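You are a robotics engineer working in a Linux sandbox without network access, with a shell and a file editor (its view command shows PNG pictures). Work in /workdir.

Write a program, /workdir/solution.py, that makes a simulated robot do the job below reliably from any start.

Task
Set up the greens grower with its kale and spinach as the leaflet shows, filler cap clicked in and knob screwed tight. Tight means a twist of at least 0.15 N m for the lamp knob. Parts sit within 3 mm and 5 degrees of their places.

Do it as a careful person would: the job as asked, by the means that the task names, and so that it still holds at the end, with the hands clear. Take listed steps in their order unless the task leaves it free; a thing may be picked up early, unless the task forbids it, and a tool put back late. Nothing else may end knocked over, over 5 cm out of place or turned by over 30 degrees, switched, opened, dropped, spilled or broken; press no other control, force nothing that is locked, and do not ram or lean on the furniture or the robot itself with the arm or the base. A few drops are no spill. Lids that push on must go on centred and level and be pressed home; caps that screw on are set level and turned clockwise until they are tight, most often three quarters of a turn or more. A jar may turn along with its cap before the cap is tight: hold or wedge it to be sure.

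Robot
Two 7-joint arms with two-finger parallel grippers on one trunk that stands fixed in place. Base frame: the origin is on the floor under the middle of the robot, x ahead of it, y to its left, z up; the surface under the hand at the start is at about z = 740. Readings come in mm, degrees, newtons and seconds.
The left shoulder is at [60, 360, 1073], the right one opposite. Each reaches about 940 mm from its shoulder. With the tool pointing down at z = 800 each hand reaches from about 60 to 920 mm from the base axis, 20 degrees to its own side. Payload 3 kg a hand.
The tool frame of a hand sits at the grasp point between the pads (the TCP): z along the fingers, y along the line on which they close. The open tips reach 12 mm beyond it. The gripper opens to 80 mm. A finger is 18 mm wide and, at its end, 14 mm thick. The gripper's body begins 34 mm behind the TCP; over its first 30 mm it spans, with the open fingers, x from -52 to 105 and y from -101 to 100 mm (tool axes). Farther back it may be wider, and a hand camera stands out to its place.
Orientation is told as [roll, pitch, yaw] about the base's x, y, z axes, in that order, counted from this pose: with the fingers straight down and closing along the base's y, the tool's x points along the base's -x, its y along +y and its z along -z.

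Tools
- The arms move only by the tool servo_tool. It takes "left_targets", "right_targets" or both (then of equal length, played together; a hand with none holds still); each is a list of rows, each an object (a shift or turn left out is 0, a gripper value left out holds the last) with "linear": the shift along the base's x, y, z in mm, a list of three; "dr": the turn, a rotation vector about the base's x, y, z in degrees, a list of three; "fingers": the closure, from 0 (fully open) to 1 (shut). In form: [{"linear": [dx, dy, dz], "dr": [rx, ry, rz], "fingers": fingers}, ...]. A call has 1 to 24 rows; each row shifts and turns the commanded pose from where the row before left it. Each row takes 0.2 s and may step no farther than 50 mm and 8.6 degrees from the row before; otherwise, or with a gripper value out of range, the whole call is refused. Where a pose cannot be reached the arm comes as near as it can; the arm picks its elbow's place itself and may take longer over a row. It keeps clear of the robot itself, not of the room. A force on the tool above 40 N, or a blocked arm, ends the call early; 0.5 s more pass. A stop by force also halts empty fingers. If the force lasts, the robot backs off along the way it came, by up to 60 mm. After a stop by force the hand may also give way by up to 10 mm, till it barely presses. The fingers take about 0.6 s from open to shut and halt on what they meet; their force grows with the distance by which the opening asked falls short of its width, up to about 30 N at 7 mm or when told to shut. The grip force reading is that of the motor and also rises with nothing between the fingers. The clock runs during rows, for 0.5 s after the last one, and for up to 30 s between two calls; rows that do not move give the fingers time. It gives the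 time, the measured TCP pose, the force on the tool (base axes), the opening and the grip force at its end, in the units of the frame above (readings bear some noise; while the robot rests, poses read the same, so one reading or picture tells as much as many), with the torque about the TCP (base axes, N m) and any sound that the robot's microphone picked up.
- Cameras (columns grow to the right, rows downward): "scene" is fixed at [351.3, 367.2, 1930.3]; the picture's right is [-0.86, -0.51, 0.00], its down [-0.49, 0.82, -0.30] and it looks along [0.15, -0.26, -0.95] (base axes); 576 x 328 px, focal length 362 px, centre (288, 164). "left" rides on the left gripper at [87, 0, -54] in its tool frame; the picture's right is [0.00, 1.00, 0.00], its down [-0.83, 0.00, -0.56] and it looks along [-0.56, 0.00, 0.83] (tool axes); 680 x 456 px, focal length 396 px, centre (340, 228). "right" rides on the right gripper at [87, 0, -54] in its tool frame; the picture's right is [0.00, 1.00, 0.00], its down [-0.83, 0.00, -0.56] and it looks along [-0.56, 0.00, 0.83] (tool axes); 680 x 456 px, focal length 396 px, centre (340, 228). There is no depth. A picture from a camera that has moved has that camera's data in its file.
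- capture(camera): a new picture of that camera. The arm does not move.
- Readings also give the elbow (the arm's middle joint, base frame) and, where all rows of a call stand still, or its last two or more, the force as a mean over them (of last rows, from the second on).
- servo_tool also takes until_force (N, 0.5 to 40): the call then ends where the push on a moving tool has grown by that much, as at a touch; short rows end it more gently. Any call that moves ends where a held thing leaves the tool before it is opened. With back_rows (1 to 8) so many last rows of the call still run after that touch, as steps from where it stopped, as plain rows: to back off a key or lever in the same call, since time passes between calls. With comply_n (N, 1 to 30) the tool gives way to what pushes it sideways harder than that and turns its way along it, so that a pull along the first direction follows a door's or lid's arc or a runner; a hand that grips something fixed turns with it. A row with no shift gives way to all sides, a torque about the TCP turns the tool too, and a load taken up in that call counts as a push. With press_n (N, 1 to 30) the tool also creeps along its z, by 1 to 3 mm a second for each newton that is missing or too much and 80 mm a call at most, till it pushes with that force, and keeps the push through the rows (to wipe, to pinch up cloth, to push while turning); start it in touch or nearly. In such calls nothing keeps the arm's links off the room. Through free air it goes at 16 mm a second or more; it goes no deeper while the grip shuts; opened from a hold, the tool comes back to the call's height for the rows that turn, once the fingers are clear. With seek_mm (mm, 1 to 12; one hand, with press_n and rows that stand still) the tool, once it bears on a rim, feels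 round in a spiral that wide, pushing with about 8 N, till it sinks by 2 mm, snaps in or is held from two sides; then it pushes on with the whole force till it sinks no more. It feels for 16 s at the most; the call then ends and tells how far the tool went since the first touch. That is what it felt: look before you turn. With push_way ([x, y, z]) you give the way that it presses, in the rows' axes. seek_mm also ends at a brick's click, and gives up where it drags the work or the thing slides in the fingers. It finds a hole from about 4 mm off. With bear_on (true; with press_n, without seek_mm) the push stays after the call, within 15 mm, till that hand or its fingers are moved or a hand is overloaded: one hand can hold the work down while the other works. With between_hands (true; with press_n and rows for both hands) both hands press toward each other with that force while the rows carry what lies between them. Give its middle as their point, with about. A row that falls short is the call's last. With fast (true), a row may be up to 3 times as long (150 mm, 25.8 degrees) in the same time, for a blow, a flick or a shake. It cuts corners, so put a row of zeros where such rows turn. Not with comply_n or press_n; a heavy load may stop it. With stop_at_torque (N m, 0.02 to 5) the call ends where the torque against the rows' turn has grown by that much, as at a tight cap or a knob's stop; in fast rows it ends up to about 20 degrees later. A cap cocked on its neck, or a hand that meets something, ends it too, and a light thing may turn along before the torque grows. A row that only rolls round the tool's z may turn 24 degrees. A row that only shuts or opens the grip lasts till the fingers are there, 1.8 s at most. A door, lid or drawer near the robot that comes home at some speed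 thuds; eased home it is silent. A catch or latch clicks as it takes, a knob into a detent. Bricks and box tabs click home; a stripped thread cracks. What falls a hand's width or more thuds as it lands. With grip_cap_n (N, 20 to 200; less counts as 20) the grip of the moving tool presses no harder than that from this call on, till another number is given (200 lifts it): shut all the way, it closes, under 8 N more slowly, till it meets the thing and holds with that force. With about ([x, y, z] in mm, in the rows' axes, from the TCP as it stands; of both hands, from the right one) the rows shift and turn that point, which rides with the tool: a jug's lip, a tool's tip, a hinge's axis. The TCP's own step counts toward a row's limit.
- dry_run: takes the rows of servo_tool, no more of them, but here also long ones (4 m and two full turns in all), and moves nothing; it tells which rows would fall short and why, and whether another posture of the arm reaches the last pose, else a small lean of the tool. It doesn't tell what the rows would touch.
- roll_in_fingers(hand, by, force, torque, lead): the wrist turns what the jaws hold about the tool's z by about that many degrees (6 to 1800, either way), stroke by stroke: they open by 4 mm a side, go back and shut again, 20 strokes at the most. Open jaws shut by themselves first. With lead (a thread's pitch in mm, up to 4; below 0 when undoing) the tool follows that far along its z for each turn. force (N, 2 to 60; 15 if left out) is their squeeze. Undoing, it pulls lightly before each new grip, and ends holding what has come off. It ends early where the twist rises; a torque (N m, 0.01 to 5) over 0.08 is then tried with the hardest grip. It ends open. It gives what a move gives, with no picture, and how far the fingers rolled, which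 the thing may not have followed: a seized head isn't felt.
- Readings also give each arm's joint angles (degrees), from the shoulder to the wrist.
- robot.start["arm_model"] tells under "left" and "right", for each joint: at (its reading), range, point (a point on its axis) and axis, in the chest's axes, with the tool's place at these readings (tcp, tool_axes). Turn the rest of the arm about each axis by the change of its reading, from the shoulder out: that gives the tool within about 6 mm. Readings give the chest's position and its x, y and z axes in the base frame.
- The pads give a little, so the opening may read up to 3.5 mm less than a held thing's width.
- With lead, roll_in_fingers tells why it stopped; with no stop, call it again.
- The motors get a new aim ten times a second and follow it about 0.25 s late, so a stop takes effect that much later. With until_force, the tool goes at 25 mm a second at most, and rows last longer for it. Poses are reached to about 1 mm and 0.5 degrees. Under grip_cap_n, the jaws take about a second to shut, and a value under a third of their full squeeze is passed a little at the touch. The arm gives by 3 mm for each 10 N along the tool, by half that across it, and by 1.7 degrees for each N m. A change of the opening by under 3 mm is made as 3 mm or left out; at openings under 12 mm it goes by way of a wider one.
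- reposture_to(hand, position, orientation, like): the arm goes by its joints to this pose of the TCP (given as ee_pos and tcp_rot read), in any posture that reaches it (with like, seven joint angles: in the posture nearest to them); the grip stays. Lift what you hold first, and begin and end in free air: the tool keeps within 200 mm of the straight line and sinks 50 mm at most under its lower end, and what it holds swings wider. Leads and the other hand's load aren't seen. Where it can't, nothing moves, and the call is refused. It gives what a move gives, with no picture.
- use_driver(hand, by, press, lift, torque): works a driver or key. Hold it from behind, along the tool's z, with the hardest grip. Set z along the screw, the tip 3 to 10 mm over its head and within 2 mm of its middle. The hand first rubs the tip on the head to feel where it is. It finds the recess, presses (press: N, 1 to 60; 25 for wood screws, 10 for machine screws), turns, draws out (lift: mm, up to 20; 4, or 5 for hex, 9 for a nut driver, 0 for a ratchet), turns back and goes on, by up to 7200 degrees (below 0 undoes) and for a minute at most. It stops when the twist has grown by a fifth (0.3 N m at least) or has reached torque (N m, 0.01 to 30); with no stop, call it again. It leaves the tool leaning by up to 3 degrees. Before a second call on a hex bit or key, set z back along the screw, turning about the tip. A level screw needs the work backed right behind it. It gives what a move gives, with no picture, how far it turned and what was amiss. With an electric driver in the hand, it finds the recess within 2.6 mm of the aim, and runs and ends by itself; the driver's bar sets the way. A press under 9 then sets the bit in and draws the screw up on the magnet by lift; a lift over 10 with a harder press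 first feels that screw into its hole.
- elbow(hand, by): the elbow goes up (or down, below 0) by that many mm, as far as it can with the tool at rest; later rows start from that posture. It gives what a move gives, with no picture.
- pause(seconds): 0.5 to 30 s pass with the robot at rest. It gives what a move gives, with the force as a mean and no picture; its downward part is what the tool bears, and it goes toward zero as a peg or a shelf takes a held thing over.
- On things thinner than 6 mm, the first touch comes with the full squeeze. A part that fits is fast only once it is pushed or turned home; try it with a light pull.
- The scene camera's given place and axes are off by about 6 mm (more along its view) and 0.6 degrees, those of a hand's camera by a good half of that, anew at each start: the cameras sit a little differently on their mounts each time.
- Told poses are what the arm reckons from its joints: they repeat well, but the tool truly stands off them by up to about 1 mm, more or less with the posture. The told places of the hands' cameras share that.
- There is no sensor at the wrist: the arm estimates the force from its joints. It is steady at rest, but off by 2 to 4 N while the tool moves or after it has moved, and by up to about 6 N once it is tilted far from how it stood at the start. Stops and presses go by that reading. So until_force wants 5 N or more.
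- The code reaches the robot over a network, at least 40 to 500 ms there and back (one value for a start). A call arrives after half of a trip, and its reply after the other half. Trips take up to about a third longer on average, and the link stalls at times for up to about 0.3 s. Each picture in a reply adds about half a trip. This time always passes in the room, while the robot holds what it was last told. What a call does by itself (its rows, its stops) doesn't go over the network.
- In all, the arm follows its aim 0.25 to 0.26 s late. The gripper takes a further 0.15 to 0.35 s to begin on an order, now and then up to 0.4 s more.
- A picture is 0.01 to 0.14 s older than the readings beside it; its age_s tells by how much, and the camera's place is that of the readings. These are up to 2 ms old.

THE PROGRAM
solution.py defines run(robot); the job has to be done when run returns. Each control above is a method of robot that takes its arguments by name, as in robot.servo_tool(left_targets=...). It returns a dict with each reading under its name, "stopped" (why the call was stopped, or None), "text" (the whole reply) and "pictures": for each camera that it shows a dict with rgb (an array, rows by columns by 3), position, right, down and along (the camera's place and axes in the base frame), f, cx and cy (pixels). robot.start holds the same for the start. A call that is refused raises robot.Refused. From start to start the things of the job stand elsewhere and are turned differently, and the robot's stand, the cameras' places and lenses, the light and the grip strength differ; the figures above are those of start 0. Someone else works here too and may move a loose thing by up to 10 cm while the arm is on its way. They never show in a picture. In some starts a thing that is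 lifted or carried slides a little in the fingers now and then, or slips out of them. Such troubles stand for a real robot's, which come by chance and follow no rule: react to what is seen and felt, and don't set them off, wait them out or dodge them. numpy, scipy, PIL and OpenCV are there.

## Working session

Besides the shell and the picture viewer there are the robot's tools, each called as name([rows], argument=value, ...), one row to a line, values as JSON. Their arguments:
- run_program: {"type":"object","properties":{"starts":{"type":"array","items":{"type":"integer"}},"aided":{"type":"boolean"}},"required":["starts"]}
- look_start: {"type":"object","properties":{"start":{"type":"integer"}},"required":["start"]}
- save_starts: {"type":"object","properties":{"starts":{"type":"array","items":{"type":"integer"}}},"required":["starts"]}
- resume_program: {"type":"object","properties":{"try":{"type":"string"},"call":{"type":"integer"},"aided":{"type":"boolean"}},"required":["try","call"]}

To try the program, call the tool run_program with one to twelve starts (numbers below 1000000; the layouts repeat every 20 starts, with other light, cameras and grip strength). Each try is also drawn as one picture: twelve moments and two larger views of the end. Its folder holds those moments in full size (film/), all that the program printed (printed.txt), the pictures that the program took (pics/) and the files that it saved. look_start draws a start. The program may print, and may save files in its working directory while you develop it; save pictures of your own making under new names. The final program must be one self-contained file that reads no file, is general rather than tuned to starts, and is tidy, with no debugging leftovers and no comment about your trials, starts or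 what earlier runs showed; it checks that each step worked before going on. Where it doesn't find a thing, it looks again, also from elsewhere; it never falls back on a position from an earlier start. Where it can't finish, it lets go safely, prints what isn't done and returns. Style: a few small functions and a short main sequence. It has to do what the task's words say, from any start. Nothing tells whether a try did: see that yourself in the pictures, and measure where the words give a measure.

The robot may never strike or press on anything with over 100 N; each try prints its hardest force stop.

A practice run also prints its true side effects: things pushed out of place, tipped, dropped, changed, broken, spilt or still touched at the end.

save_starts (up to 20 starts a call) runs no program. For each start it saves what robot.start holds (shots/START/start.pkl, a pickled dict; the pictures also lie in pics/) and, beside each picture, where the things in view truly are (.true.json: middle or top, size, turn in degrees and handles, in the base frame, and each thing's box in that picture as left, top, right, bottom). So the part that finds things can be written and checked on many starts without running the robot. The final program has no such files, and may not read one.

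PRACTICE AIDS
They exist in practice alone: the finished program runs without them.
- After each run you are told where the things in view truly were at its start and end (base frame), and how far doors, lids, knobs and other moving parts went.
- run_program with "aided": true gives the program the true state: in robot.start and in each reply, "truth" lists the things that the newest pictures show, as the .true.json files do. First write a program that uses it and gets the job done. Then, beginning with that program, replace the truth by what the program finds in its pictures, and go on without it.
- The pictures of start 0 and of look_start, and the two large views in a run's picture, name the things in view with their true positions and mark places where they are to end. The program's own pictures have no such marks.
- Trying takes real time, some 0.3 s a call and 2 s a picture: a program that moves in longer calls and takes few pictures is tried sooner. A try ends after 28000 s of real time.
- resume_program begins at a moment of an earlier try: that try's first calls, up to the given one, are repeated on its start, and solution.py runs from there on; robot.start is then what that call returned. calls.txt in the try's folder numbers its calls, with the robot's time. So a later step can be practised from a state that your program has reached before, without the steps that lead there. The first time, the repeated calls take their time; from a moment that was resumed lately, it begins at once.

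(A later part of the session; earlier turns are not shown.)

```bash
cd /workdir && ls && wc -l src/*.py dev.py && cat build.sh && cat src/1_geometry.py src/2_parts.py
```

```text
build.sh
cache
cal1.pkl
cal1.py
col.py
dev.py
dv.py
ed.py
explib.py
geo.py
lab.py
lg.sh
m1.py
m2.py
m3.py
m4.py
m5.py
m6.py
m7.py
m8.py
m9.py
o1.txt
o2.txt
ov.py
pics
resume.sh
runs
shots
sm.sh
solution.py
src
start0
t1.py
t2.py
t3.py
t4.py
util.py
v
  134 src/1_geometry.py
  111 src/2_parts.py
  346 src/3_vision.py
   84 src/4_scene.py
  182 src/5_hand.py
  150 src/6_survey.py
  189 src/7_handling.py
  270 src/8_job.py
   71 dev.py
 1537 total
#!/bin/bash
cd /workdir; cat src/[1-9]*.py > solution.py; [ "$1" = final ] || cat dev.py >> solution.py; python3 -c "import ast;ast.parse(open('solution.py').read())"
"""Assembles the greens grower as its leaflet shows.

Poses are 4x4 matrices; lengths are in mm and angles in degrees.
"""
import itertools
import re
from collections import Counter
from dataclasses import dataclass, field

import cv2
import numpy as np
from scipy.spatial import ConvexHull
from scipy.spatial.transform import Rotation

TABLE, MAT = 740.0, 748.0
UP = np.array([0.0, 0.0, 1.0])
DOWN = np.diag([-1.0, 1.0, -1.0, 1.0])     # the tool with its fingers straight down


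class Mishap(Exception):
    """A step did not work out."""


# ---------------------------------------------------------------- poses

def pose(x=0.0, y=0.0, z=0.0, roll=0.0, pitch=0.0, yaw=0.0):
    T = np.eye(4)
    T[:3, :3] = Rotation.from_euler("xyz", [roll, pitch, yaw], degrees=True).as_matrix()
    T[:3, 3] = x, y, z
    return T


def motion(step):
    """The pose of a shift and a rotation vector, six numbers in all."""
    T = np.eye(4)
    T[:3, :3] = Rotation.from_rotvec(step[3:], degrees=True).as_matrix()
    T[:3, 3] = step[:3]
    return T


def inv(T):
    return np.linalg.inv(T)


def apply(T, points):
    return np.asarray(points, float) @ T[:3, :3].T + T[:3, 3]


def shifted(T, shift):
    T = T.copy()
    T[:3, 3] += shift
    return T


def levelled(T, z):
    return pose(*T[:2, 3], z, yaw=heading(T[:3, 0]))


def turn_between(A, B):
    """The rotation vector, in base axes, that takes A to B."""
    return Rotation.from_matrix(B[:3, :3] @ A[:3, :3].T).as_rotvec(degrees=True)


def length(v):
    return np.linalg.norm(v, axis=-1)


def heading(v):
    return np.degrees(np.arctan2(v[1], v[0]))


def tilt(T):
    return np.degrees(np.arccos(np.clip(T[2, 2], -1, 1)))


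# ---------------------------------------------------------------- shapes

class Solid:
    """A convex body."""

    def __init__(self, corners):
        self.corners = np.array(corners, float)
        self.planes = np.unique(ConvexHull(self.corners).equations.round(5), axis=0)

    def distance(self, points):
        """How far points lie outside (at least); below zero inside."""
        return (points @ self.planes[:, :3].T + self.planes[:, 3]).max(-1)

    def cuts(self, eye, points, grow, beyond=1.0):
        """Which lines of sight pass through the body, if it is grown by so much."""
        gap = -(self.planes[:, :3] @ eye + self.planes[:, 3] - grow)
        rate = (points - eye) @ self.planes[:, :3].T
        at = gap / np.where(abs(rate) < 1e-9, 1e-9, rate)
        enter = np.where(rate < 0, at, 0).max(1)
        return enter < np.minimum(np.where(rate >= 0, at, np.inf).min(1), beyond)

    def top(self, T, places):
        """The height of the posed body over these places on the table; 0 beside it."""
        planes = self.planes @ inv(T)
        rate = np.where(abs(planes[:, 2]) < 1e-6, 1e-6, planes[:, 2])
        at = -(places @ planes[:, :2].T + planes[:, 3]) / rate
        high = at[..., rate > 0].min(-1)
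        return np.where(high >= at[..., rate < 0].max(-1), high, 0)

    def skin(self, step):
        """The corners, and points about that far apart on the surface."""
        points = grid_in(self.corners.min(0), self.corners.max(0), step)
        gaps = points @ self.planes[:, :3].T + self.planes[:, 3]
        depth = gaps.max(1, keepdims=True)
        points -= depth * self.planes[gaps.argmax(1), :3]
        return np.vstack([self.corners, points[(depth[:, 0] > -step) & (self.distance(points) < 0.01)]])


def box(xs, ys, zs):
    return Solid(list(itertools.product(xs, ys, zs)))


def circle(r, z, x=0.0, y=0.0, sides=36):
    a = np.arange(sides) * 2 * np.pi / sides
    return np.c_[x + r * np.cos(a), y + r * np.sin(a), np.full(sides, z)]


def oblong(width, depth, z, x=0.0, y=0.0):
    return np.array([[x + a * width / 2, y + b * depth / 2, z]
                     for a, b in ((-1, -1), (1, -1), (1, 1), (-1, 1))])


def lathe(*profile):
    return Solid(np.vstack([circle(r, z) for r, z in profile]))


def grid_in(low, high, step):
    axes = [np.arange(a + (b - a) % step / 2, b + 1e-6, step) for a, b in zip(low, high)]
    return np.stack(np.meshgrid(*axes, indexing="ij"), -1).reshape(-1, len(axes))


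BRIGHT, PALE, DARK, ANY = np.array([[0.5, 0.5, 0.7], [0.8, 0.55, 0.2], [-0.58, -0.58, -0.58], [0, 0, 0]])


@dataclass(eq=False)
class Shape:
    """What a kind of part looks like, in its own frame, with z up as it is to stand."""
    name: str
    colour: str
    solids: list
    tones: list = ()                             # how the first solids' outlines stand out in RGB
    marks: list = field(default_factory=list)    # (level loop, tone of its inside)
    turns: int = 0                               # its symmetry about z; 0 if it is round
    leans: tuple = (0,)                          # the tilts at which it can rest
    bulk: list = None                            # the bodies that show its colour

    def __post_init__(self):
        self.bulk = self.bulk or self.solids
        self.corners = np.vstack([s.corners for s in self.solids])
        low, high = self.corners.min(0), self.corners.max(0)
        self.middle, self.size = (low + high) / 2, length(high - low)
        self.skin = np.vstack([s.skin(5) for s in self.solids] + [self.solids[0].corners.mean(0)])
        self.probes = np.vstack([0.8 * s.skin(self.size / 15) + 0.2 * s.corners.mean(0) for s in self.bulk])

    def distance(self, points):
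        return np.min([s.distance(points) for s in self.solids], axis=0)


def ring(outer, inner, z):
    """A flat ring as a chain of small bodies."""
    rims = np.stack([circle(r, z + dz, sides=12) for r in (outer + .5, inner) for dz in (-3, 3)], 1)
    return [Solid(np.vstack([a, b])) for a, b in zip(rims, np.roll(rims, 1, 0))]


BASKET_HOLES = [(x, 18) for x in (-90, -30, 30, 90)]
GAUGE_HOLE, FILLER_HOLE = (-80, -33), (80, -33)
PUMP_FRAME, SOCKET = (0, -25), (0, 78)

TANK = Shape(
    "tank", "white", turns=1,
    solids=[box((-130, 130), (-60, 60), (0, 7)), box((-16, 16), (60, 94), (0, 62))]
    + [box((-130, 130), (56 * s, 60 * s), (0, 70)) for s in (-1, 1)]
    + [box((126 * s, 130 * s), (-60, 60), (0, 70)) for s in (-1, 1)],
    bulk=[box((-130, 130), (-60, 60), (50, 70)), box((-16, 16), (60, 94), (50, 62))],
    marks=[(oblong(260, 120, 70), BRIGHT), (oblong(252, 112, 70), -BRIGHT),
           (oblong(16.8, 16.8, 62, *SOCKET), DARK), (oblong(32, 32, 62, *SOCKET), BRIGHT)])
DECK = Shape(
    "deck", "green", turns=1, tones=[(-0.6, 0.75, -0.25)],
    solids=[box((-130, 130), (-60, 60), (-5, 0)), box((-125, 125), (-55, 55), (-12, -5)),
            box((-25, 25), (-40, -28), (0, 22))],
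    bulk=[box((-130, 130), (-60, 60), (-5, 0))],
    marks=[(oblong(260, 120, 0), (-0.55, 0.83, 0))]
    + [(circle(r, 0, *xy), ANY)
       for r, xy in [(17.1, xy) for xy in BASKET_HOLES] + [(5.4, GAUGE_HOLE), (12.7, FILLER_HOLE)]])
LAMP = Shape(
    "lamp", "white", turns=1, tones=[PALE] * 3,
    solids=[box((-15, 15), (-15, 15), (0, 24)), box((-12, 12), (-36, -15), (0, 12)),
            box((-110, 110), (-90, -36), (1, 11))],
    marks=[(oblong(11.9, 11.9, 24), DARK)])
POST = Shape(
    "post", "white", turns=4, leans=(90,), tones=[PALE] * 2,
    solids=[box((-8, 8), (-8, 8), (0, 170)), box((-5.5, 5.5), (-5.5, 5.5), (170, 193)),
            lathe((3, 193), (3, 205))])
PUMP = Shape(
    "pump", "blue", turns=2, tones=[(-0.8, -0.6, 0.1)], bulk=[box((-22, 22), (-17, 17), (0, 34))],
    solids=[Solid([(a * x, b * y, z) for a in (-1, 1) for b in (-1, 1) for x, y, z in (
        (21.5, 14.8, 2), (19.7, 16.6, 2), (19.7, 14.8, 0), (21.5, 14.8, 32), (19.7, 16.6, 32), (19.7, 14.8, 34))]),
        lathe((4.2, 34), (4.2, 46))])
BASKET = Shape(
    "basket", "dark", leans=(0, 78), tones=[DARK] * 3,
    solids=[lathe((12, 0), (13.1, 2), (16.4, 40)), lathe((21.8, 40), (21.8, 43)), lathe((17.8, 43), (17.8, 52))])
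LEAVES = lathe((9, 54), (13, 60), (11, 65))
PLUG = Shape(
    "plug", "dark", leans=(0, 86), tones=[DARK], bulk=[lathe((9.3, 0), (12.2, 44))],
    solids=[lathe((9.3, 0), (12.6, 50)), LEAVES])
DOME = Shape(
    "dome", "ring", solids=[lathe((22, 0), (22, 22), (16, 33), (6, 38))], bulk=ring(22, 18.85, 3),
    marks=[(circle(22, 3), BRIGHT), (circle(18.85, 3), -BRIGHT)])
GAUGE = Shape(
    "gauge", "red", leans=(0, 86), tones=[(0.4, -0.7, -0.6), (0.1, -0.3, 0.95)], bulk=[lathe((9, 56), (9, 72))],
    solids=[lathe((8.3, 56), (8.8, 56.5), (8.8, 71.5), (8.3, 72)), lathe((3.5, 0), (5, 3), (5, 56))],
    marks=[(circle(5, z + 0.7 * side), side * BRIGHT) for z in (17.4, 29.4, 41.4) for side in (-1, 1)])
CAP = Shape(
    "filler cap", "yellow", tones=[(0.5, 0.3, -0.8)] * 2,
    solids=[lathe((16.9, 7.3), (16.9, 18.8), (16, 19.7)), lathe((10, 0), (11.8, 7.3))])
KNOB = Shape("knob", "dark", tones=[DARK], solids=[lathe((14.7, 0), (14.7, 19.5))])


@dataclass(eq=False)
class Thing:
    shape: Shape
    pose: np.ndarray
    support: float = 0.0     # the share of its edges that the pictures bore out
    greenness: float = 0.0   # of a plug's leaves: above zero for spinach, below for kale

    @property
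    def middle(self):
        return apply(self.pose, self.shape.middle)

    @property
    def bottom(self):
        return apply(self.pose, self.shape.corners)[:, 2].min()

    @property
    def top(self):
        return apply(self.pose, self.shape.corners)[:, 2].max()

    @property
    def lying(self):
        return tilt(self.pose) > 45
```

```bash
cd /workdir && cat src/3_vision.py src/4_scene.py
```

```text
# ---------------------------------------------------------------- pictures

def fingers(gap):
    """The two fingers in the tool frame."""
    tip = ((9, 0, 12), (9, 14, 12), (10, 0, -8), (10, 16, -8))
    shank = ((10, 2, -8), (10, 16, -8), (14, 14, -34), (14, 42, -34))
    return [Solid([(a * x, side * (gap / 2 + y), z) for a in (-1, 1) for x, y, z in part])
            for side in (-1, 1) for part in (tip, shank)]


class View:
    """A picture of a hand's camera; mount is that camera's correction, shared by all its views."""

    def __init__(self, picture, mount, tool, gap):
        self.rgb = picture["rgb"].astype(np.float32)
        axes = np.array([picture["right"], picture["down"], picture["along"]], float).T
        self.told = np.eye(4)
        self.told[:3, :3] = Rotation.from_matrix(axes).as_matrix()
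        self.told[:3, 3] = picture["position"]
        self.f, self.centre = picture["f"], np.array([picture["cx"], picture["cy"]]) - 0.5
        self.mount, self.colours = mount, None
        self.screens = [(tool, finger) for finger in fingers(gap)]
        self.clear = self.past_fingers()

    @property
    def camera(self):
        return self.told @ motion(self.mount)

    def project(self, points):
        local = apply(inv(self.camera), points)
        return local[..., :2] / np.maximum(local[..., 2:], 1) * self.f + self.centre

    def frames(self, pixels, margin=4):
        return ((pixels > margin) & (pixels < np.array(self.rgb.shape[1::-1]) - 1 - margin)).all(-1)

    def sample(self, image, pixels, kind=cv2.INTER_LINEAR):
        pixels = pixels.astype(np.float32)
        return cv2.remap(image, pixels[..., 0], pixels[..., 1], kind, borderMode=cv2.BORDER_REPLICATE)

    def past_fingers(self):
        """1 where the picture shows the room and not the fingers."""
        covered = np.zeros(self.rgb.shape[:2], np.uint8)
        for tool, finger in self.screens:
            outline = self.project(apply(tool, finger.corners)).astype(np.int32)
            cv2.fillConvexPoly(covered, cv2.convexHull(outline), 1)
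        return 1 - cv2.dilate(covered, np.ones((45, 45), np.uint8)).astype(np.float32)

    def colour(self, name):
        """How much each pixel has that colour, from 0 to 1."""
        self.colours = self.colours or classify(self.rgb)
        return self.colours[name]


def ramp(value, zero, one):
    return np.clip((value - zero) / (one - zero), 0, 1)


def classify(rgb):
    """Maps of the parts' colours, with the wooden table as the reference for light and cast."""
    some = rgb[::4, ::4].reshape(-1, 3)
    wood = some[(some[:, 0] > some[:, 1]) & (some[:, 1] > 1.12 * some[:, 2]) & (some[:, 0] > 100)]
    gain = np.array([190, 165, 130]) / np.median(wood, 0) if len(wood) > 0.05 * len(some) else np.ones(3)
    r, g, b = cv2.split(np.log(cv2.GaussianBlur(rgb, (0, 0), 0.7) * gain.astype(np.float32) + 8))
    warm, cool, light = r - g, b - g, np.maximum(np.maximum(r, g), b) - np.log(198.0).item()
    disc = cv2.getStructuringElement(cv2.MORPH_ELLIPSE, (9, 9))
    return {
        "white": ramp(b - r, -0.26, -0.16) * ramp(b - r, 0.3, 0.18) * ramp(abs(warm + cool), 0.3, 0.2)
        * ramp(light, -0.9, -0.7),
        "wood": ramp(b - r, -0.2, -0.28) * ramp(cool, -0.5, -0.4) * ramp(abs(warm - 0.15), 0.15, 0.1)
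        * ramp(light, -0.5, -0.35),
        "mat": ramp(b - r, 0.15, 0.25) * ramp(b - r, 0.75, 0.62),
        "green": ramp(warm, -0.05, -0.15) * ramp(cool, -0.05, -0.15),
        "purple": ramp(warm, 0.15, 0.3) * ramp(cool, 0.05, 0.2),
        "blue": ramp(b - r, 0.62, 0.85),
        "yellow": ramp(cool, -0.55, -0.8) * ramp(warm, -0.1, 0.0),
        "red": ramp(warm, 0.6, 0.85) * ramp(b - r, -0.45, -0.65),
        "soil": ramp(warm, 0.08, 0.18) * ramp(light, -2.1, -1.8),
        "dark": ramp(light, -0.52, -0.75) * ramp(b - r, 0.27, 0.14),
        "ring": ramp(cv2.morphologyEx(b, cv2.MORPH_TOPHAT, disc), 0.04, 0.14) * ramp(light, -0.7, -0.4)
        * ramp(b - r, -0.3, -0.2),
    }


# ---------------------------------------------------------------- measuring a part by its edges

def spread(loop, view):
    """Points along a closed loop, a few pixels apart, and their outward normals in the picture."""
    pixels = view.project(loop)
    sides = np.roll(pixels, -1, 0) - pixels
    ends = np.cumsum(length(sides))
    count = int(np.clip(ends[-1] / 3, 8, 120))
    at = (np.arange(count) + 0.5) * ends[-1] / count
    side = np.searchsorted(ends, at)
    left = ((ends[side] - at) / length(sides[side]))[:, None]
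    sense = np.sign(cv2.contourArea(pixels.astype(np.float32), True))
    normals = sides[side, ::-1] * [sense, -sense] / length(sides[side])[:, None]
    return loop[side] * left + np.roll(loop, -1, 0)[side] * (1 - left), normals


def visible_edges(thing, view, others):
    """The thing's edges that nothing hides: points, normals in the picture and tones."""
    shape, eye = thing.shape, view.camera[:3, 3]
    own_eye, own = apply(inv(thing.pose), eye), inv(thing.pose)
    loops = [(apply(thing.pose, loop), tone, None) for loop, tone in shape.marks if own_eye[2] > loop[0, 2]]
    for solid, tone in zip(shape.solids, shape.tones):
        corners = apply(thing.pose, solid.corners)
        hull = cv2.convexHull(view.project(corners).astype(np.float32), returnPoints=False)
        loops.append((corners[hull[:, 0]], tone, solid))
    screens = [(inv(T), s, 2.5) for T, s in view.screens]
    screens += [(inv(o.pose), s, 0.5) for o in others if o is not thing and o.shape is not DOME
                and in_line(eye, thing, o) for s in o.shape.solids]
    found = [np.zeros((0, 8))]
    for loop, tone, source in loops:
        points, normals = spread(loop, view)
        keep = view.frames(view.project(points))
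        for solid in shape.solids if shape is not DOME else ():
            if solid is not source:
                grow, beyond = (-0.3, 1.0) if source is None else (0.7, np.inf)
                keep &= ~solid.cuts(own_eye, apply(own, points), grow, beyond)
        found.append(np.c_[points, normals, np.tile(tone, (len(points), 1))][keep])
    found = np.vstack(found)
    for to_local, solid, grow in screens:
        found = found[~solid.cuts(apply(to_local, eye), apply(to_local, found[:, :3]), grow)]
    return found[:, :3], found[:, 3:5], found[:, 5:]


def in_line(eye, thing, other):
    way = (thing.middle - eye) / length(thing.middle - eye)
    return length(np.cross(other.middle - eye, way)) < (thing.shape.size + other.shape.size) / 2


def edge_offsets(view, pixels, normals, tones, reach):
    """How many pixels farther out each edge really lies; NaN where there is none."""
    steps = np.arange(-reach - 1.5, reach + 1.6, 0.5)
    line = pixels[:, None] + normals[:, None] * steps[:, None]
    across = (normals[:, ::-1] * [1, -1])[:, None]
    profile = sum(view.sample(view.rgb, line + k * across, cv2.INTER_CUBIC) for k in (-1, 0, 1)) / 3
    change = profile[:, :-2] - profile[:, 2:]
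    fall = np.where(tones.any(1)[:, None], (change * tones[:, None]).sum(-1), length(change) / 2)
    before, here, after, steps = fall[:, :-2], fall[:, 1:-1], fall[:, 2:], steps[2:-2]
    merit = np.where((here >= before) & (here > after) & (here > 6), here, 0) * np.exp(-(steps / reach) ** 2)
    best = np.arange(len(merit)), merit.argmax(1)
    bend = np.minimum(before[best] - 2 * here[best] + after[best], -1e-6)
    return np.where(merit[best] > 0, steps[best[1]] + (before[best] - after[best]) / bend / 4, np.nan)


def edge_equations(thing, view, others, reach):
    """The edges' offsets and how they change with a motion of the thing and of the camera."""
    points, normals, tones = visible_edges(thing, view, others)
    if not len(points):
        return np.zeros(0), np.zeros((0, 6)), np.zeros((0, 6))
    offsets = edge_offsets(view, view.project(points), normals, tones, reach)
    camera = view.camera
    local = apply(inv(camera), points)
    slope = np.c_[normals, -(normals * local[:, :2]).sum(1) / local[:, 2]] * view.f / local[:, 2:]
    world = slope @ camera[:3, :3].T
    return (offsets, np.c_[world, np.radians(np.cross(points - thing.middle, world))],
            -np.c_[slope, np.radians(np.cross(local, slope))])


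def robust_step(offsets, slopes, weights, drift, doubt, scale):
    """The least-squares step that heeds the prior and passes over stray edges."""
    good = ~np.isnan(offsets)
    offsets, slopes, step = offsets[good], slopes[good], np.zeros(len(doubt))
    for _ in range(5):
        weighted = slopes.T * weights[good] / (1 + ((offsets - slopes @ step) / scale) ** 2)
        step = np.linalg.solve(weighted @ slopes + np.diag(doubt ** -2), weighted @ offsets - drift / doubt ** 2)
    return step


def fit(things, views, doubt, others=(), reaches=(6, 4, 2.5, 2), axes=np.eye(3), calibrate=False):
    """Moves the things till their edges lie on those in the pictures.

    doubt is how far each may be off along and about the given axes. With calibrate, the
    camera's mount is corrected as well.
    """
    count = len(things)
    doubt = np.r_[np.tile(np.array(doubt, float), count), ([5] * 3 + [0.5] * 3) * calibrate]
    drift = np.r_[np.zeros(6 * count), views[0].mount if calibrate else []]
    frame = np.kron(np.eye(2), axes)
    for reach in reaches:
        offsets, slopes, owner = [], [], []
        for (i, thing), view in itertools.product(enumerate(things), views):
            off, by_thing, by_camera = edge_equations(thing, view, others, reach)
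            rows = np.zeros((len(off), 6 * count + 6))
            rows[:, 6 * i:6 * i + 6], rows[:, -6:] = by_thing @ frame, by_camera
            offsets.append(off), slopes.append(rows[:, :len(doubt)]), owner.append(np.full(len(off), i))
        weights = np.concatenate([np.full(len(off), 12 / (len(off) + 20)) for off in offsets])
        offsets, slopes, owner = np.concatenate(offsets), np.vstack(slopes), np.concatenate(owner)
        step = robust_step(offsets, slopes, weights, drift, doubt, reach / 3)
        drift += step
        hit = abs(offsets - slopes @ step) < 1.2
        for i, thing in enumerate(things):
            middle = thing.middle
            thing.pose = shifted(motion(frame @ step[6 * i:6 * i + 6]) @ shifted(thing.pose, -middle), middle)
            thing.support = hit[owner == i].sum() / max((owner == i).sum(), 15)
        if calibrate:
            views[0].mount += step[-6:]


# ---------------------------------------------------------------- finding parts on the table

CELL = 3.0
LEVELS = TABLE + np.arange(3, 90, 6)


def from_above(view, colour, low, cells, z, cell=CELL):
    """Where a patch of the level z shows that colour, and where it is in view at all."""
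    lens = np.array([[view.f, 0, view.centre[0]], [0, view.f, view.centre[1]], [0, 0, 1]])
    plane = np.array([[0, cell, low[0]], [cell, 0, low[1]], [0, 0, z], [0, 0, 1]])
    warp = lens @ inv(view.camera)[:3] @ plane
    return np.array([cv2.warpPerspective(image, warp, (int(cells[1]), int(cells[0])),
                                         flags=cv2.INTER_LINEAR | cv2.WARP_INVERSE_MAP)
                     for image in (view.colour(colour).astype(np.float32) * view.clear, view.clear)])


def colour_level(views, colour, low, cells, z, cell=CELL):
    """The share of the views that show the colour, over a patch of the level z."""
    votes, seen = sum(from_above(view, colour, low, cells, z, cell) for view in views)
    return votes / np.maximum(seen, 1.3)


def resting(shape, lean, under, floor):
    """The shape with its middle over the origin, leaning towards its own heading under."""
    T = pose(pitch=lean) @ pose(yaw=-under)
    T = shifted(T, -apply(T, shape.middle))
    return shifted(T, UP * (floor - apply(T, shape.corners)[:, 2].min()))


def resting_poses(shape):
    for lean in shape.leans:
        span = 360 if lean else 360 / (shape.turns or 360)
        for yaw in np.arange(0, span, 4 if shape.size > 150 else 15):
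            yield pose(yaw=yaw) @ resting(shape, lean, 0, (TABLE + MAT) / 2)


def stencil(shape, T, radius):
    """Cells in the posed shape and cells just beside it, as (level, x, y)."""
    heights = apply(T, np.vstack([s.corners for s in shape.bulk]))[:, 2]
    levels = np.flatnonzero((LEVELS >= heights.min()) & (LEVELS <= heights.max()))
    cells = np.random.default_rng(0).integers([levels[0], -radius, -radius],
                                              [levels[-1] + 1, radius + 1, radius + 1], (8000, 3))
    points = apply(inv(T), np.c_[cells[:, 1:] * CELL, LEVELS[cells[:, 0]]])
    distance = np.min([s.distance(points) for s in shape.bulk], axis=0)
    return cells[distance <= 0][:120], cells[(distance > 4) & (distance < 9)][:120]


def guesses(shape, views, area, count, rise):
    """Rough poses at which the shape's colour fills it and stops at its sides, best first."""
    radius = int(shape.size / 2 / CELL) + 3
    low = np.array(area[0], float)
    nx, ny = size = ((area[1] - low) / CELL).astype(int)
    volume = [colour_level(views, shape.colour, low - radius * CELL, size + 2 * radius, z + rise)
              for z in LEVELS]
    peaks = []
    for T in resting_poses(shape):
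        inside, beside = (sum(volume[k][i:i + nx, j:j + ny] for k, i, j in cells + [0, radius, radius])
                          / max(len(cells), 1) for cells in stencil(shape, T, radius))
        score = inside - 0.7 * beside
        for i, j in np.argwhere((score > 0.2) & (score == cv2.dilate(score, np.ones((9, 9))))):
            peaks.append((score[i, j], Thing(shape, shifted(T, [*low + CELL * np.array([i, j]), rise]))))
    best = []
    for _, new in sorted(peaks, key=lambda peak: -peak[0]):
        if len(best) < count and not any(length(new.middle - old.middle) < shape.size / 3
                                         and length(turn_between(new.pose, old.pose)) < 70 for old in best):
            best.append(new)
    return best


def colour_share(thing, views, colour=None, points=None):
    """How much of the thing, or of the given points on it, shows that colour."""
    if points is None:
        points = thing.shape.probes if thing.shape is not DOME else circle(20.4, 3)
    shown = seen = 0.0
    for view in views:
        pixels = view.project(apply(thing.pose, points))[None]
        clear = view.sample(view.clear, pixels) * view.frames(pixels)
        shown += (view.sample(view.colour(colour or thing.shape.colour), pixels) * clear).sum()
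        seen += clear.sum()
    return shown / max(seen, len(points) / 4)


def overlap(a, b):
    """How deep a reaches into b."""
    if length(a.middle - b.middle) > (a.shape.size + b.shape.size) / 2:
        return -np.inf
    return -b.shape.distance(apply(inv(b.pose) @ a.pose, a.shape.skin)).min()


def centre(thing, views, others):
    """Finds where along its length a long thing fits best."""
    along = np.eye(3)[np.ptp(thing.shape.corners, axis=0).argmax()]
    tries = [Thing(thing.shape, thing.pose @ pose(*along * by)) for by in (0, -12, 12, -24, 24)]
    for one in tries:
        fit([one], views, (6, 6, 2, 0.3, 0.3, 3), others, reaches=(8, 6, 4, 3, 2))
    thing.pose = max(tries, key=lambda one: one.support).pose


def settle(thing, views, others):
    """Measures a loose thing again, upright on the table or a mat if that is how it seems to stand."""
    if tilt(thing.pose) < 8 and thing.bottom < MAT + 10:
        floor = min((TABLE, MAT), key=lambda z: abs(z - thing.bottom))
        thing.pose = pose(*thing.middle[:2], yaw=heading(thing.pose[:3, 0])) @ pose(*-thing.shape.middle)
        thing.pose[2, 3] += floor - thing.bottom
        fit([thing], views, (3, 3, 0.5, 0.05, 0.05, 3), others, reaches=(3, 2))
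    else:
        fit([thing], views, (3, 3, 2, 3, 3, 3), others, reaches=(3, 2))


def merit(thing, views):
    return thing.support * colour_share(thing, views)


def greenness(plug, views):
    leaves = grid_in((-10, -10, 54), (10, 10, 64), 3)
    return colour_share(plug, views, "green", leaves) - colour_share(plug, views, "purple", leaves)


def find(wanted, views, area, known=(), rise=0):
    """The things that the views show in the area, on the table or by rise above it.

    wanted gives the number of each shape.
    """
    rated = []
    for shape, count in wanted.items():
        large = shape.size > 150
        for guess in guesses(shape, views, area, (3 * count + 5) * len(shape.leans), rise):
            for wobble in (0.3,) if large else (1, 8):
                thing = Thing(shape, guess.pose)
                fit([thing], views, (8, 8, 4, wobble, wobble, 10), known,
                    reaches=(16, 12, 8, 6, 4, 3, 2) if large else (8, 6, 4, 3, 2))
                rated.append((merit(thing, views) - wobble / 200, thing))
    found = []
    for rating, thing in sorted(rated, key=lambda pair: -pair[0]):
        room = sum(t.shape is thing.shape for t in found) < wanted[thing.shape]
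        if rating > 0.3 and room and all(max(overlap(thing, t), overlap(t, thing)) < 4 for t in [*found, *known]):
            found.append(thing)
    for thing in found:
        if thing.shape.size > 150:
            centre(thing, views, [t for t in [*found, *known] if t is not thing])
        settle(thing, views, [*found, *known])
        if thing.shape is PLUG:
            thing.greenness = greenness(thing, views)
    return found


# ---------------------------------------------------------------- what is where

MAP_LOW, MAP_CELLS, MAP_CELL = np.array([100.0, -800.0]), np.array([500, 850]), 2.0
MAP = MAP_LOW + MAP_CELL * np.moveaxis(np.indices(MAP_CELLS), 0, -1)


def disc(radius):
    return cv2.getStructuringElement(cv2.MORPH_ELLIPSE, (int(radius / MAP_CELL) * 2 + 1,) * 2)


def cells(points):
    """The map's cells under these points."""
    index = np.clip(np.round((points[..., :2] - MAP_LOW) / MAP_CELL).astype(int), 0, MAP_CELLS - 1)
    return index[..., 0], index[..., 1]


def heights(things):
    """A map of the tops of these things."""
    top = np.zeros(MAP_CELLS, np.float32)
    for thing in things:
        for solid in thing.shape.solids:
            patch = tuple(slice(c.min(), c.max() + 1) for c in cells(apply(thing.pose, solid.corners)))
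            top[patch] = np.maximum(top[patch], solid.top(thing.pose, MAP[patch]))
    return top


def tidy(mask, fill, keep):
    """The mask with small gaps filled and small patches left out."""
    mask = cv2.morphologyEx(mask.astype(np.uint8), cv2.MORPH_CLOSE, disc(fill))
    return cv2.morphologyEx(mask, cv2.MORPH_OPEN, disc(keep)) > 0


def room_in(mask):
    """How far each cell of the mask is from its border."""
    return MAP_CELL * cv2.distanceTransform(mask.astype(np.uint8), cv2.DIST_L2, 5)


class Scene:
    def __init__(self):
        self.loose, self.grower = [], []
        self.wood, self.mat, self.white, self.leaflet = np.zeros((4, *MAP_CELLS), bool)
        self.ground = np.full(MAP_CELLS, TABLE, np.float32)

    @property
    def things(self):
        return self.loose + self.grower

    @property
    def top(self):
        return max([TABLE + 90] + [t.top for t in self.things])

    def fitted(self, shape):
        return next((t for t in self.grower if t.shape is shape), None)

    @property
    def base(self):
        """The part by which the grower is best seen."""
        return self.fitted(DECK) or self.fitted(TANK)

    def chart(self, views):
        """Adds to the maps of the table, the mats and the leaflet, which leans away from the robot."""
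        def shown(colour, z):
            return np.max([from_above(v, colour, MAP_LOW, MAP_CELLS, z, MAP_CELL)[0] for v in views], 0) > 0.6

        self.wood |= tidy(shown("wood", TABLE) | (heights(self.things) > 0), 16, 4)
        self.mat |= tidy(shown("mat", MAT), 30, 20)
        self.white |= shown("white", TABLE)
        taken = cv2.dilate(heights(self.things), disc(12)) > 0
        self.leaflet = tidy(self.white & ~self.wood & ~self.mat & ~taken, 6, 30)
        slope = TABLE + np.minimum(300, 30 + 4 * MAP_CELL * np.cumsum(self.leaflet, axis=0))
        self.ground = np.select([self.leaflet, self.mat], [slope, MAT], TABLE).astype(np.float32)

    def obstacles(self, but=None):
        return np.maximum(self.ground, heights([t for t in self.things if t is not but]))

    def bare(self, but=None):
        """Where the table itself is free."""
        return self.wood & (self.obstacles(but) <= TABLE)

    def shift_grower(self, change):
        for thing in self.grower:
            thing.pose = change @ thing.pose
```

```bash
cd /workdir && cat src/5_hand.py src/6_survey.py
```

```text
# ---------------------------------------------------------------- the arms

HAND_BODY = [
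    Solid([(a * x, b * 102, z) for a in (-1, 1) for b in (-1, 1) for x, z in ((24, -32), (33, -48), (33, -105))]),
    box((-54, -30), (-18, 18), (-80, -36)), box((72, 107), (-17, 17), (-77, -34)),
    box((30, 80), (-9, 9), (-92, -53)), lathe((50, -105), (90, -120), (90, -160), (60, -260))]
HAND_SKIN = np.vstack([solid.skin(step) for solid, step in zip(HAND_BODY, (10, 10, 8, 10, 18))])
LENS, SIGHT = np.array([[87, 0, -54], [-0.56, 0, 0.83]])
MARGINS, CROWDING = (0, 2, 4, 8), np.array([150, 40, 15])


def spins(axes, degrees):
    """Rotation matrices about one axis, for many angles."""
    return Rotation.from_rotvec(np.outer(degrees, axes), degrees=True).as_matrix()


class Hand:
    def __init__(self, robot, side, scene):
        self.robot, self.side, self.scene, self.reply = robot, side, scene, robot.start
        self.sign = 1 if side == "left" else -1
        self.model = {k: np.array(v, float) for k, v in robot.start["arm_model"][side].items()}
        self.chest = np.array(robot.start["chest position"], float)
        self.shoulder = self.chest + self.model["point"][0]
        self.mount = np.zeros(6)
        self.aim = self.pose
        self.load = None         # the thing in the fingers, posed in the tool frame
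        self.width = 0           # of what the fingers are to hold
        self.source = None       # where the load was taken from
        self.heard = ""

    def reading(self, name):
        return np.array(self.reply[f"{self.side}_{name}"], float)

    @property
    def pose(self):
        return pose(*self.reading("ee_pos"), *self.reading("tcp_rot")) @ DOWN

    @property
    def gap(self):
        return float(self.reading("finger_gap"))

    @property
    def holds(self):
        return max(self.width - 5, 1.5) < self.gap < self.width + 2.5

    def call(self, control, **arguments):
        """Uses one of the robot's controls; returns why it stopped, if it did."""
        try:
            self.reply = control(**arguments)
        except self.robot.Refused as refusal:
            raise Mishap(f"the robot refused: {refusal}") from None
        self.heard += self.reply["text"].partition("heard")[2]
        if self.load and self.gap < self.width - 5:
            name, self.load, self.aim = self.load.shape.name, None, self.pose
            raise Mishap(f"the {name} slipped out")
        return self.reply["stopped"]

    def forward(self, joints):
        """The tool's places, axes and Jacobians for many sets of joint angles."""
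        m = self.model
        R, t = np.tile(np.eye(3), (len(joints), 1, 1)), np.tile(self.chest, (len(joints), 1))
        points, axes = [], []
        for axis, point, angles in zip(m["axis"], m["point"], (joints - m["at"]).T):
            points.append(R @ point + t), axes.append(R @ axis)
            R = R @ spins(axis, angles)
            t = points[-1] - R @ point
        tip, points, axes = R @ m["tcp"] + t, np.stack(points, 1), np.stack(axes, 1)
        jacobian = np.concatenate([np.cross(axes, tip[:, None] - points) / 300, axes], 2)
        return tip, R @ m["tool_axes"].T, jacobian.transpose(0, 2, 1)

    def postures(self, poses):
        """Elbow-up joint angles for each pose, and how awkward they are (inf if out of reach)."""
        goals = np.repeat(np.array(poses), 3, axis=0)
        low, high = self.model["range"].T + [[8], [-8]]
        joints = np.tile([0.0, 15, 0, 120, 0, 60, 0], (len(goals), 1))
        joints[:, 0] = -self.sign * heading((goals[:, :3, 3] - self.shoulder).T)
        joints[:, 6] = np.tile([-150, -45, 60], len(poses))
        for _ in range(40):
            tip, R, J = self.forward(joints)
            error = np.c_[(goals[:, :3, 3] - tip) / 300,
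                          Rotation.from_matrix(goals[:, :3, :3] @ R.transpose(0, 2, 1)).as_rotvec()]
            relax = (-np.radians(joints) * [0, 0, 0.4, 0, 0.05, 0, 0])[..., None]
            Jt = J.transpose(0, 2, 1)
            step = relax + Jt @ np.linalg.solve(J @ Jt + 1e-4 * np.eye(6), error[..., None] - J @ relax)
            step = np.degrees(step[..., 0])
            joints = np.clip(joints + step / np.maximum(1, abs(step).max(1, keepdims=True) / 25), low, high)
        cramped = np.maximum(0, 25 - np.minimum(joints - low, high - joints)).sum(1)
        cost = abs(joints) @ [0, 0, 1, 0, 0.2, 0, 0.1] + 2 * cramped
        cost = np.where(length(error) < 3e-3, cost, np.inf).reshape(-1, 3)
        return joints.reshape(-1, 3, 7)[np.arange(len(cost)), cost.argmin(1)], cost.min(1)

    def cruising_height(self, tool, load=None):
        """The height at which the hand and its load pass over all the parts."""
        points = np.vstack([HAND_SKIN, [0, 0, 30]] + ([apply(load.pose, load.shape.corners)] if load else []))
        return self.scene.top + 60 - (points @ tool[2, :3]).min()

    def costs(self, poses, gap, but=None, load=None):
        """How ill each tool pose suits: inf if it is out of reach or the hand would touch something."""
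        top = self.scene.obstacles(but)
        skin = np.vstack([HAND_SKIN] + [finger.skin(4) for finger in fingers(gap)])
        points = np.array([apply(T, skin) for T in poses])
        under = cells(points)
        tight = np.array([(points[..., 2] < cv2.dilate(top, disc(m))[under]).any(1) for m in MARGINS])
        cost = np.where(tight[0], np.inf, CROWDING @ tight[1:])
        free = np.flatnonzero(~tight[0])
        if len(free):
            low = [poses[i] for i in free]
            high = [shifted(T, UP * max(60, self.cruising_height(T, load) - T[2, 3])) for T in low]
            cost[free] += self.postures(low + high)[1].reshape(2, -1).max(0)
        return cost

    def swing(self, goal):
        """Goes through free air by the joints."""
        joints, cost = self.postures([goal])
        if np.isinf(cost[0]):
            raise Mishap("a pose is out of reach")
        angles = Rotation.from_matrix((goal @ DOWN)[:3, :3]).as_euler("xyz", degrees=True)
        stopped = self.call(self.robot.reposture_to, hand=self.side, position=goal[:3, 3].tolist(),
                            orientation=angles.tolist(), like=joints[0].tolist())
        self.aim = self.pose if stopped else goal
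        if stopped:
            raise Mishap(stopped)

    def servo(self, rows, **options):
        return self.call(self.robot.servo_tool, **{f"{self.side}_targets": rows}, **options)

    def move(self, goal, step=40, **options):
        """Goes straight to the goal; returns why it stopped short, if it did."""
        shift, turn = goal[:3, 3] - self.aim[:3, 3], turn_between(self.aim, goal)
        count = int(max(length(shift) / step, length(turn) / 8)) + 1
        row = {"linear": (shift / count).tolist(), "dr": (turn / count).tolist()}
        for done in range(0, count, 24):
            stopped = self.servo([row] * min(24, count - done), **options)
            if stopped:
                self.aim = self.pose
                return stopped
        self.aim = goal
        return None

    def go(self, goal, step=40, **options):
        stopped = self.move(goal, step, **options)
        if stopped:
            raise Mishap(stopped)

    def lift(self, by, step=40):
        self.go(shifted(self.aim, UP * by), step)

    def travel(self, goal):
        """Up above everything and across till it is over the goal."""
        here, there = (self.cruising_height(T, self.load) for T in (self.aim, goal))
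        if self.aim[2, 3] < here - 2:
            self.lift(here - self.aim[2, 3])
        self.swing(shifted(goal, UP * max(0, there - goal[2, 3])))

    def park(self):
        goal = pose(380, 540 * self.sign, 1060) @ DOWN
        if length((self.aim - goal)[:3, 3]) > 20:
            self.travel(goal)

    def open(self, gap):
        self.load = None
        self.servo([{"fingers": float(np.clip(1 - gap / 80, 0, 1))}])

    def shut(self, force=200):
        self.servo([{"fingers": 1.0}, {}], grip_cap_n=force)

    def press(self, force, seconds=0.6, **options):
        """Pushes straight down with that force."""
        self.servo([{}] * int(seconds / 0.2 + 0.5), press_n=force, push_way=[0, 0, -1], **options)
        self.aim = self.pose

    def look(self):
        picture = self.robot.capture(camera=self.side)["pictures"][self.side]
        return View(picture, self.mount, self.pose, self.gap)


def eyeing(point, distance, yaw, pitch):
    """The tool pose at which its camera looks at the point from that far."""
    tool = pose(pitch=pitch, yaw=yaw) @ DOWN
    return shifted(tool, point - apply(tool, LENS + distance * SIGHT))


# ---------------------------------------------------------------- looking over the table

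KIT = {"left": Counter({DECK: 1, POST: 1, LAMP: 1}),
       "right": Counter({PUMP: 1, BASKET: 4, PLUG: 4, DOME: 4, GAUGE: 1, CAP: 1, KNOB: 1})}
AREA = {"left": ((280, -220), (940, 760)), "right": ((240, -620), (980, 320))}
# Rounds of sights: the point looked at, the camera's distance, and the tool's yaw and pitch.
SIGHTS = {
    "left": [[(640, 400, 450, 0, 10), (640, 100, 440, 0, 15), (400, 120, 420, 0, 22),
              (640, 200, 440, -90, 8), (640, 350, 440, 80, 8)],
             [(600, 560, 400, 20, 10), (560, 450, 400, -70, 10), (700, 520, 380, 70, 15), (520, 250, 420, 0, 0)]],
    "right": [[(500, -210, 430, 0, 15), (720, -210, 400, 0, 22), (600, -100, 430, -90, 8),
               (600, -290, 430, 90, 8), (740, -240, 380, -60, 0), (740, -200, 380, 60, 0)],
              [(560, 20, 400, 30, 10), (700, -440, 380, -20, 10), (480, -400, 400, 60, 5),
               (760, -20, 380, 0, 0), (400, -100, 400, -60, 5), (450, 150, 400, 40, 10)]]}


def views_of(hand, sights):
    goals = [eyeing([x, y, TABLE + 30], *rest) for x, y, *rest in sights]
    if not hand.load and hand.gap < 70:
        hand.open(80)
    views = []
    for goal, cost in zip(goals, hand.postures(goals)[1]):
        if cost < np.inf:
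            hand.travel(goal)
            views.append(hand.look())
    return views


def views_around(hand, point, sights=((290, 70, 0), (290, -70, 0), (330, 0, -15))):
    out = heading(point - hand.shoulder)
    return views_of(hand, [(*point[:2], distance, out + yaw, pitch) for distance, yaw, pitch in sights])


def watch(eye, hand, point):
    """Two views by one hand's camera of what the other hand holds over the point."""
    body = [(hand.pose, solid) for solid in HAND_BODY + fingers(hand.gap)]
    arm = np.linspace(hand.pose[:3, 3], apply(hand.pose, [0, 0, -300]), 4)
    yaws = np.arange(0, 360, 15)
    goals = [eyeing(point, 400, yaw, -8) for yaw in yaws]
    cost = eye.postures(goals)[1]
    for i, goal in enumerate(goals):
        lens = apply(inv(hand.pose) @ goal, LENS)
        hidden = any(solid.cuts(lens, apply(inv(hand.pose), [point]), 10)[0] for _, solid in body)
        room = length(arm - apply(goal, [0, 0, -120])).min()
        cost[i] += 1000 * hidden + 5 * max(0, 330 - room) + length((goal - eye.aim)[:3, 3]) / 10
    views = []
    while len(views) < 2 and cost.min() < 1000:
        best = cost.argmin()
        note("watch", yaws[best], cost[best])
        cost[abs(np.sin(np.radians(yaws - yaws[best]))) < 0.8] = np.inf
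        eye.travel(goals[best])
        views.append(eye.look())
        views[-1].screens += body
    eye.park()
    return views


def borne_out(thing, views, others):
    fit([thing], views, (2, 2, 0.5, 0.5, 0.5, 2), others, reaches=(5, 3, 2))
    return merit(thing, views) > 0.25


def take_stock(hand, views=(), looked=0):
    """Finds this hand's loose parts, with more rounds of sights while any is missing."""
    scene, views = hand.scene, list(views)
    for done, sights in enumerate(SIGHTS[hand.side]):
        views += views_of(hand, sights) if done >= looked else []
        scene.loose = [t for t in scene.loose if t.shape not in KIT[hand.side] or borne_out(t, views, scene.things)]
        missing = KIT[hand.side] - Counter(t.shape for t in scene.things)
        scene.loose += find(missing, views, AREA[hand.side], scene.things)
        scene.chart(views)
        note("stock", [(t.shape.name[:3], *t.pose[:3, 3].round().astype(int).tolist(), round(tilt(t.pose)), round(float(merit(t, views)), 2), round(float(t.greenness), 2)) for t in scene.loose if t.shape in missing])
        if not KIT[hand.side] - Counter(t.shape for t in scene.things):
            break


def calibrate(things, views):
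    """Corrects the camera by the tank on the table and the deck on its mat."""
    for thing in things:
        thing.pose = levelled(thing.pose, TABLE if thing.shape is TANK else MAT + 12)
    fit(things, views, (8, 8, 0.1, 0.1, 0.1, 5), things, reaches=(14, 10, 8, 6, 4, 3, 2, 2), calibrate=True)


def survey_left(hand):
    """Finds the tank and the large parts, and corrects the left camera by them."""
    scene, views = hand.scene, []
    for rounds, sights in enumerate(SIGHTS["left"], 1):
        views += views_of(hand, sights)
        for _ in range(2):
            found = find({TANK: 1, DECK: 1}, views, AREA["left"])
            calibrate(found, views)
        if len(found) == 2:
            break
    else:
        raise Mishap("the tank and the deck are not both in sight")
    tank, deck = sorted(found, key=lambda t: t.shape is DECK)
    views += views_around(hand, tank.middle)
    calibrate(found, views)
    scene.grower, scene.loose = [tank], [deck]
    take_stock(hand, views, rounds)
    note("left mount", hand.mount.round(2), tank.pose[:3, 3].round(1), round(heading(tank.pose[:3, 0])), tank.support)


def survey_right(hand):
    """Corrects the right camera by the tank, and finds the small parts."""
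    scene = hand.scene
    views = views_around(hand, scene.base.middle) + views_of(hand, SIGHTS["right"][0])
    calibrate([scene.base], views)
    if scene.base.support < 0.6:
        hand.mount[:] = 0
        calibrate([scene.base], find_grower(hand) + views)
    take_stock(hand, views, 1)
    note("right mount", hand.mount.round(2), scene.base.pose[:3, 3].round(1), scene.base.support)


def see_grower(scene, views, doubt, load=None):
    """Measures the grower where it is thought to be; tells whether it is there."""
    base = scene.base
    seen = Thing(base.shape, levelled(base.pose, TABLE if base.shape is TANK else TABLE + 75))
    others = [t for t in scene.grower if t.shape not in (TANK, DECK)] + ([load] if load else [])
    fit([seen], views, (doubt, doubt, 0.5, 0.1, 0.1, doubt / 2), others, reaches=(12, 8, 5, 3, 2))
    if seen.support > 0.5:
        scene.shift_grower(seen.pose @ inv(base.pose))
    return seen.support > 0.5


def see_fitted(scene, thing, views, load=None):
    """Measures a part of the grower within the play that it has there."""
    seen, lean = Thing(thing.shape, thing.pose), 0.6 if thing.shape is POST else 0.05
    others = [t for t in scene.grower if t is not thing] + ([load] if load else [])
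    fit([seen], views, (1, 1, 0.4, lean, lean, 0.5), others, reaches=(8, 5, 3, 2))
    if seen.support > 0.5:
        thing.pose = seen.pose


def find_grower(hand):
    """Looks at the grower from two sides, and searches for it if it has been moved; returns the views."""
    scene, base = hand.scene, hand.scene.base
    views = views_around(hand, base.middle, ((300, 55, 0), (300, -55, 0)))
    for sights in (((430, 0, 15), (400, 80, 8), (400, -80, 8)), ((460, 35, 0), (460, -35, 0)), None):
        if see_grower(scene, views, 4):
            return views
        if sights:
            views += views_around(hand, base.middle, sights)
            area, floor = (base.middle[:2] - 240, base.middle[:2] + 240), base.bottom - TABLE
            for found in find({base.shape: 1}, views, area, rise=floor):
                scene.shift_grower(found.pose @ inv(base.pose))
    raise Mishap("the grower is not in sight")
```

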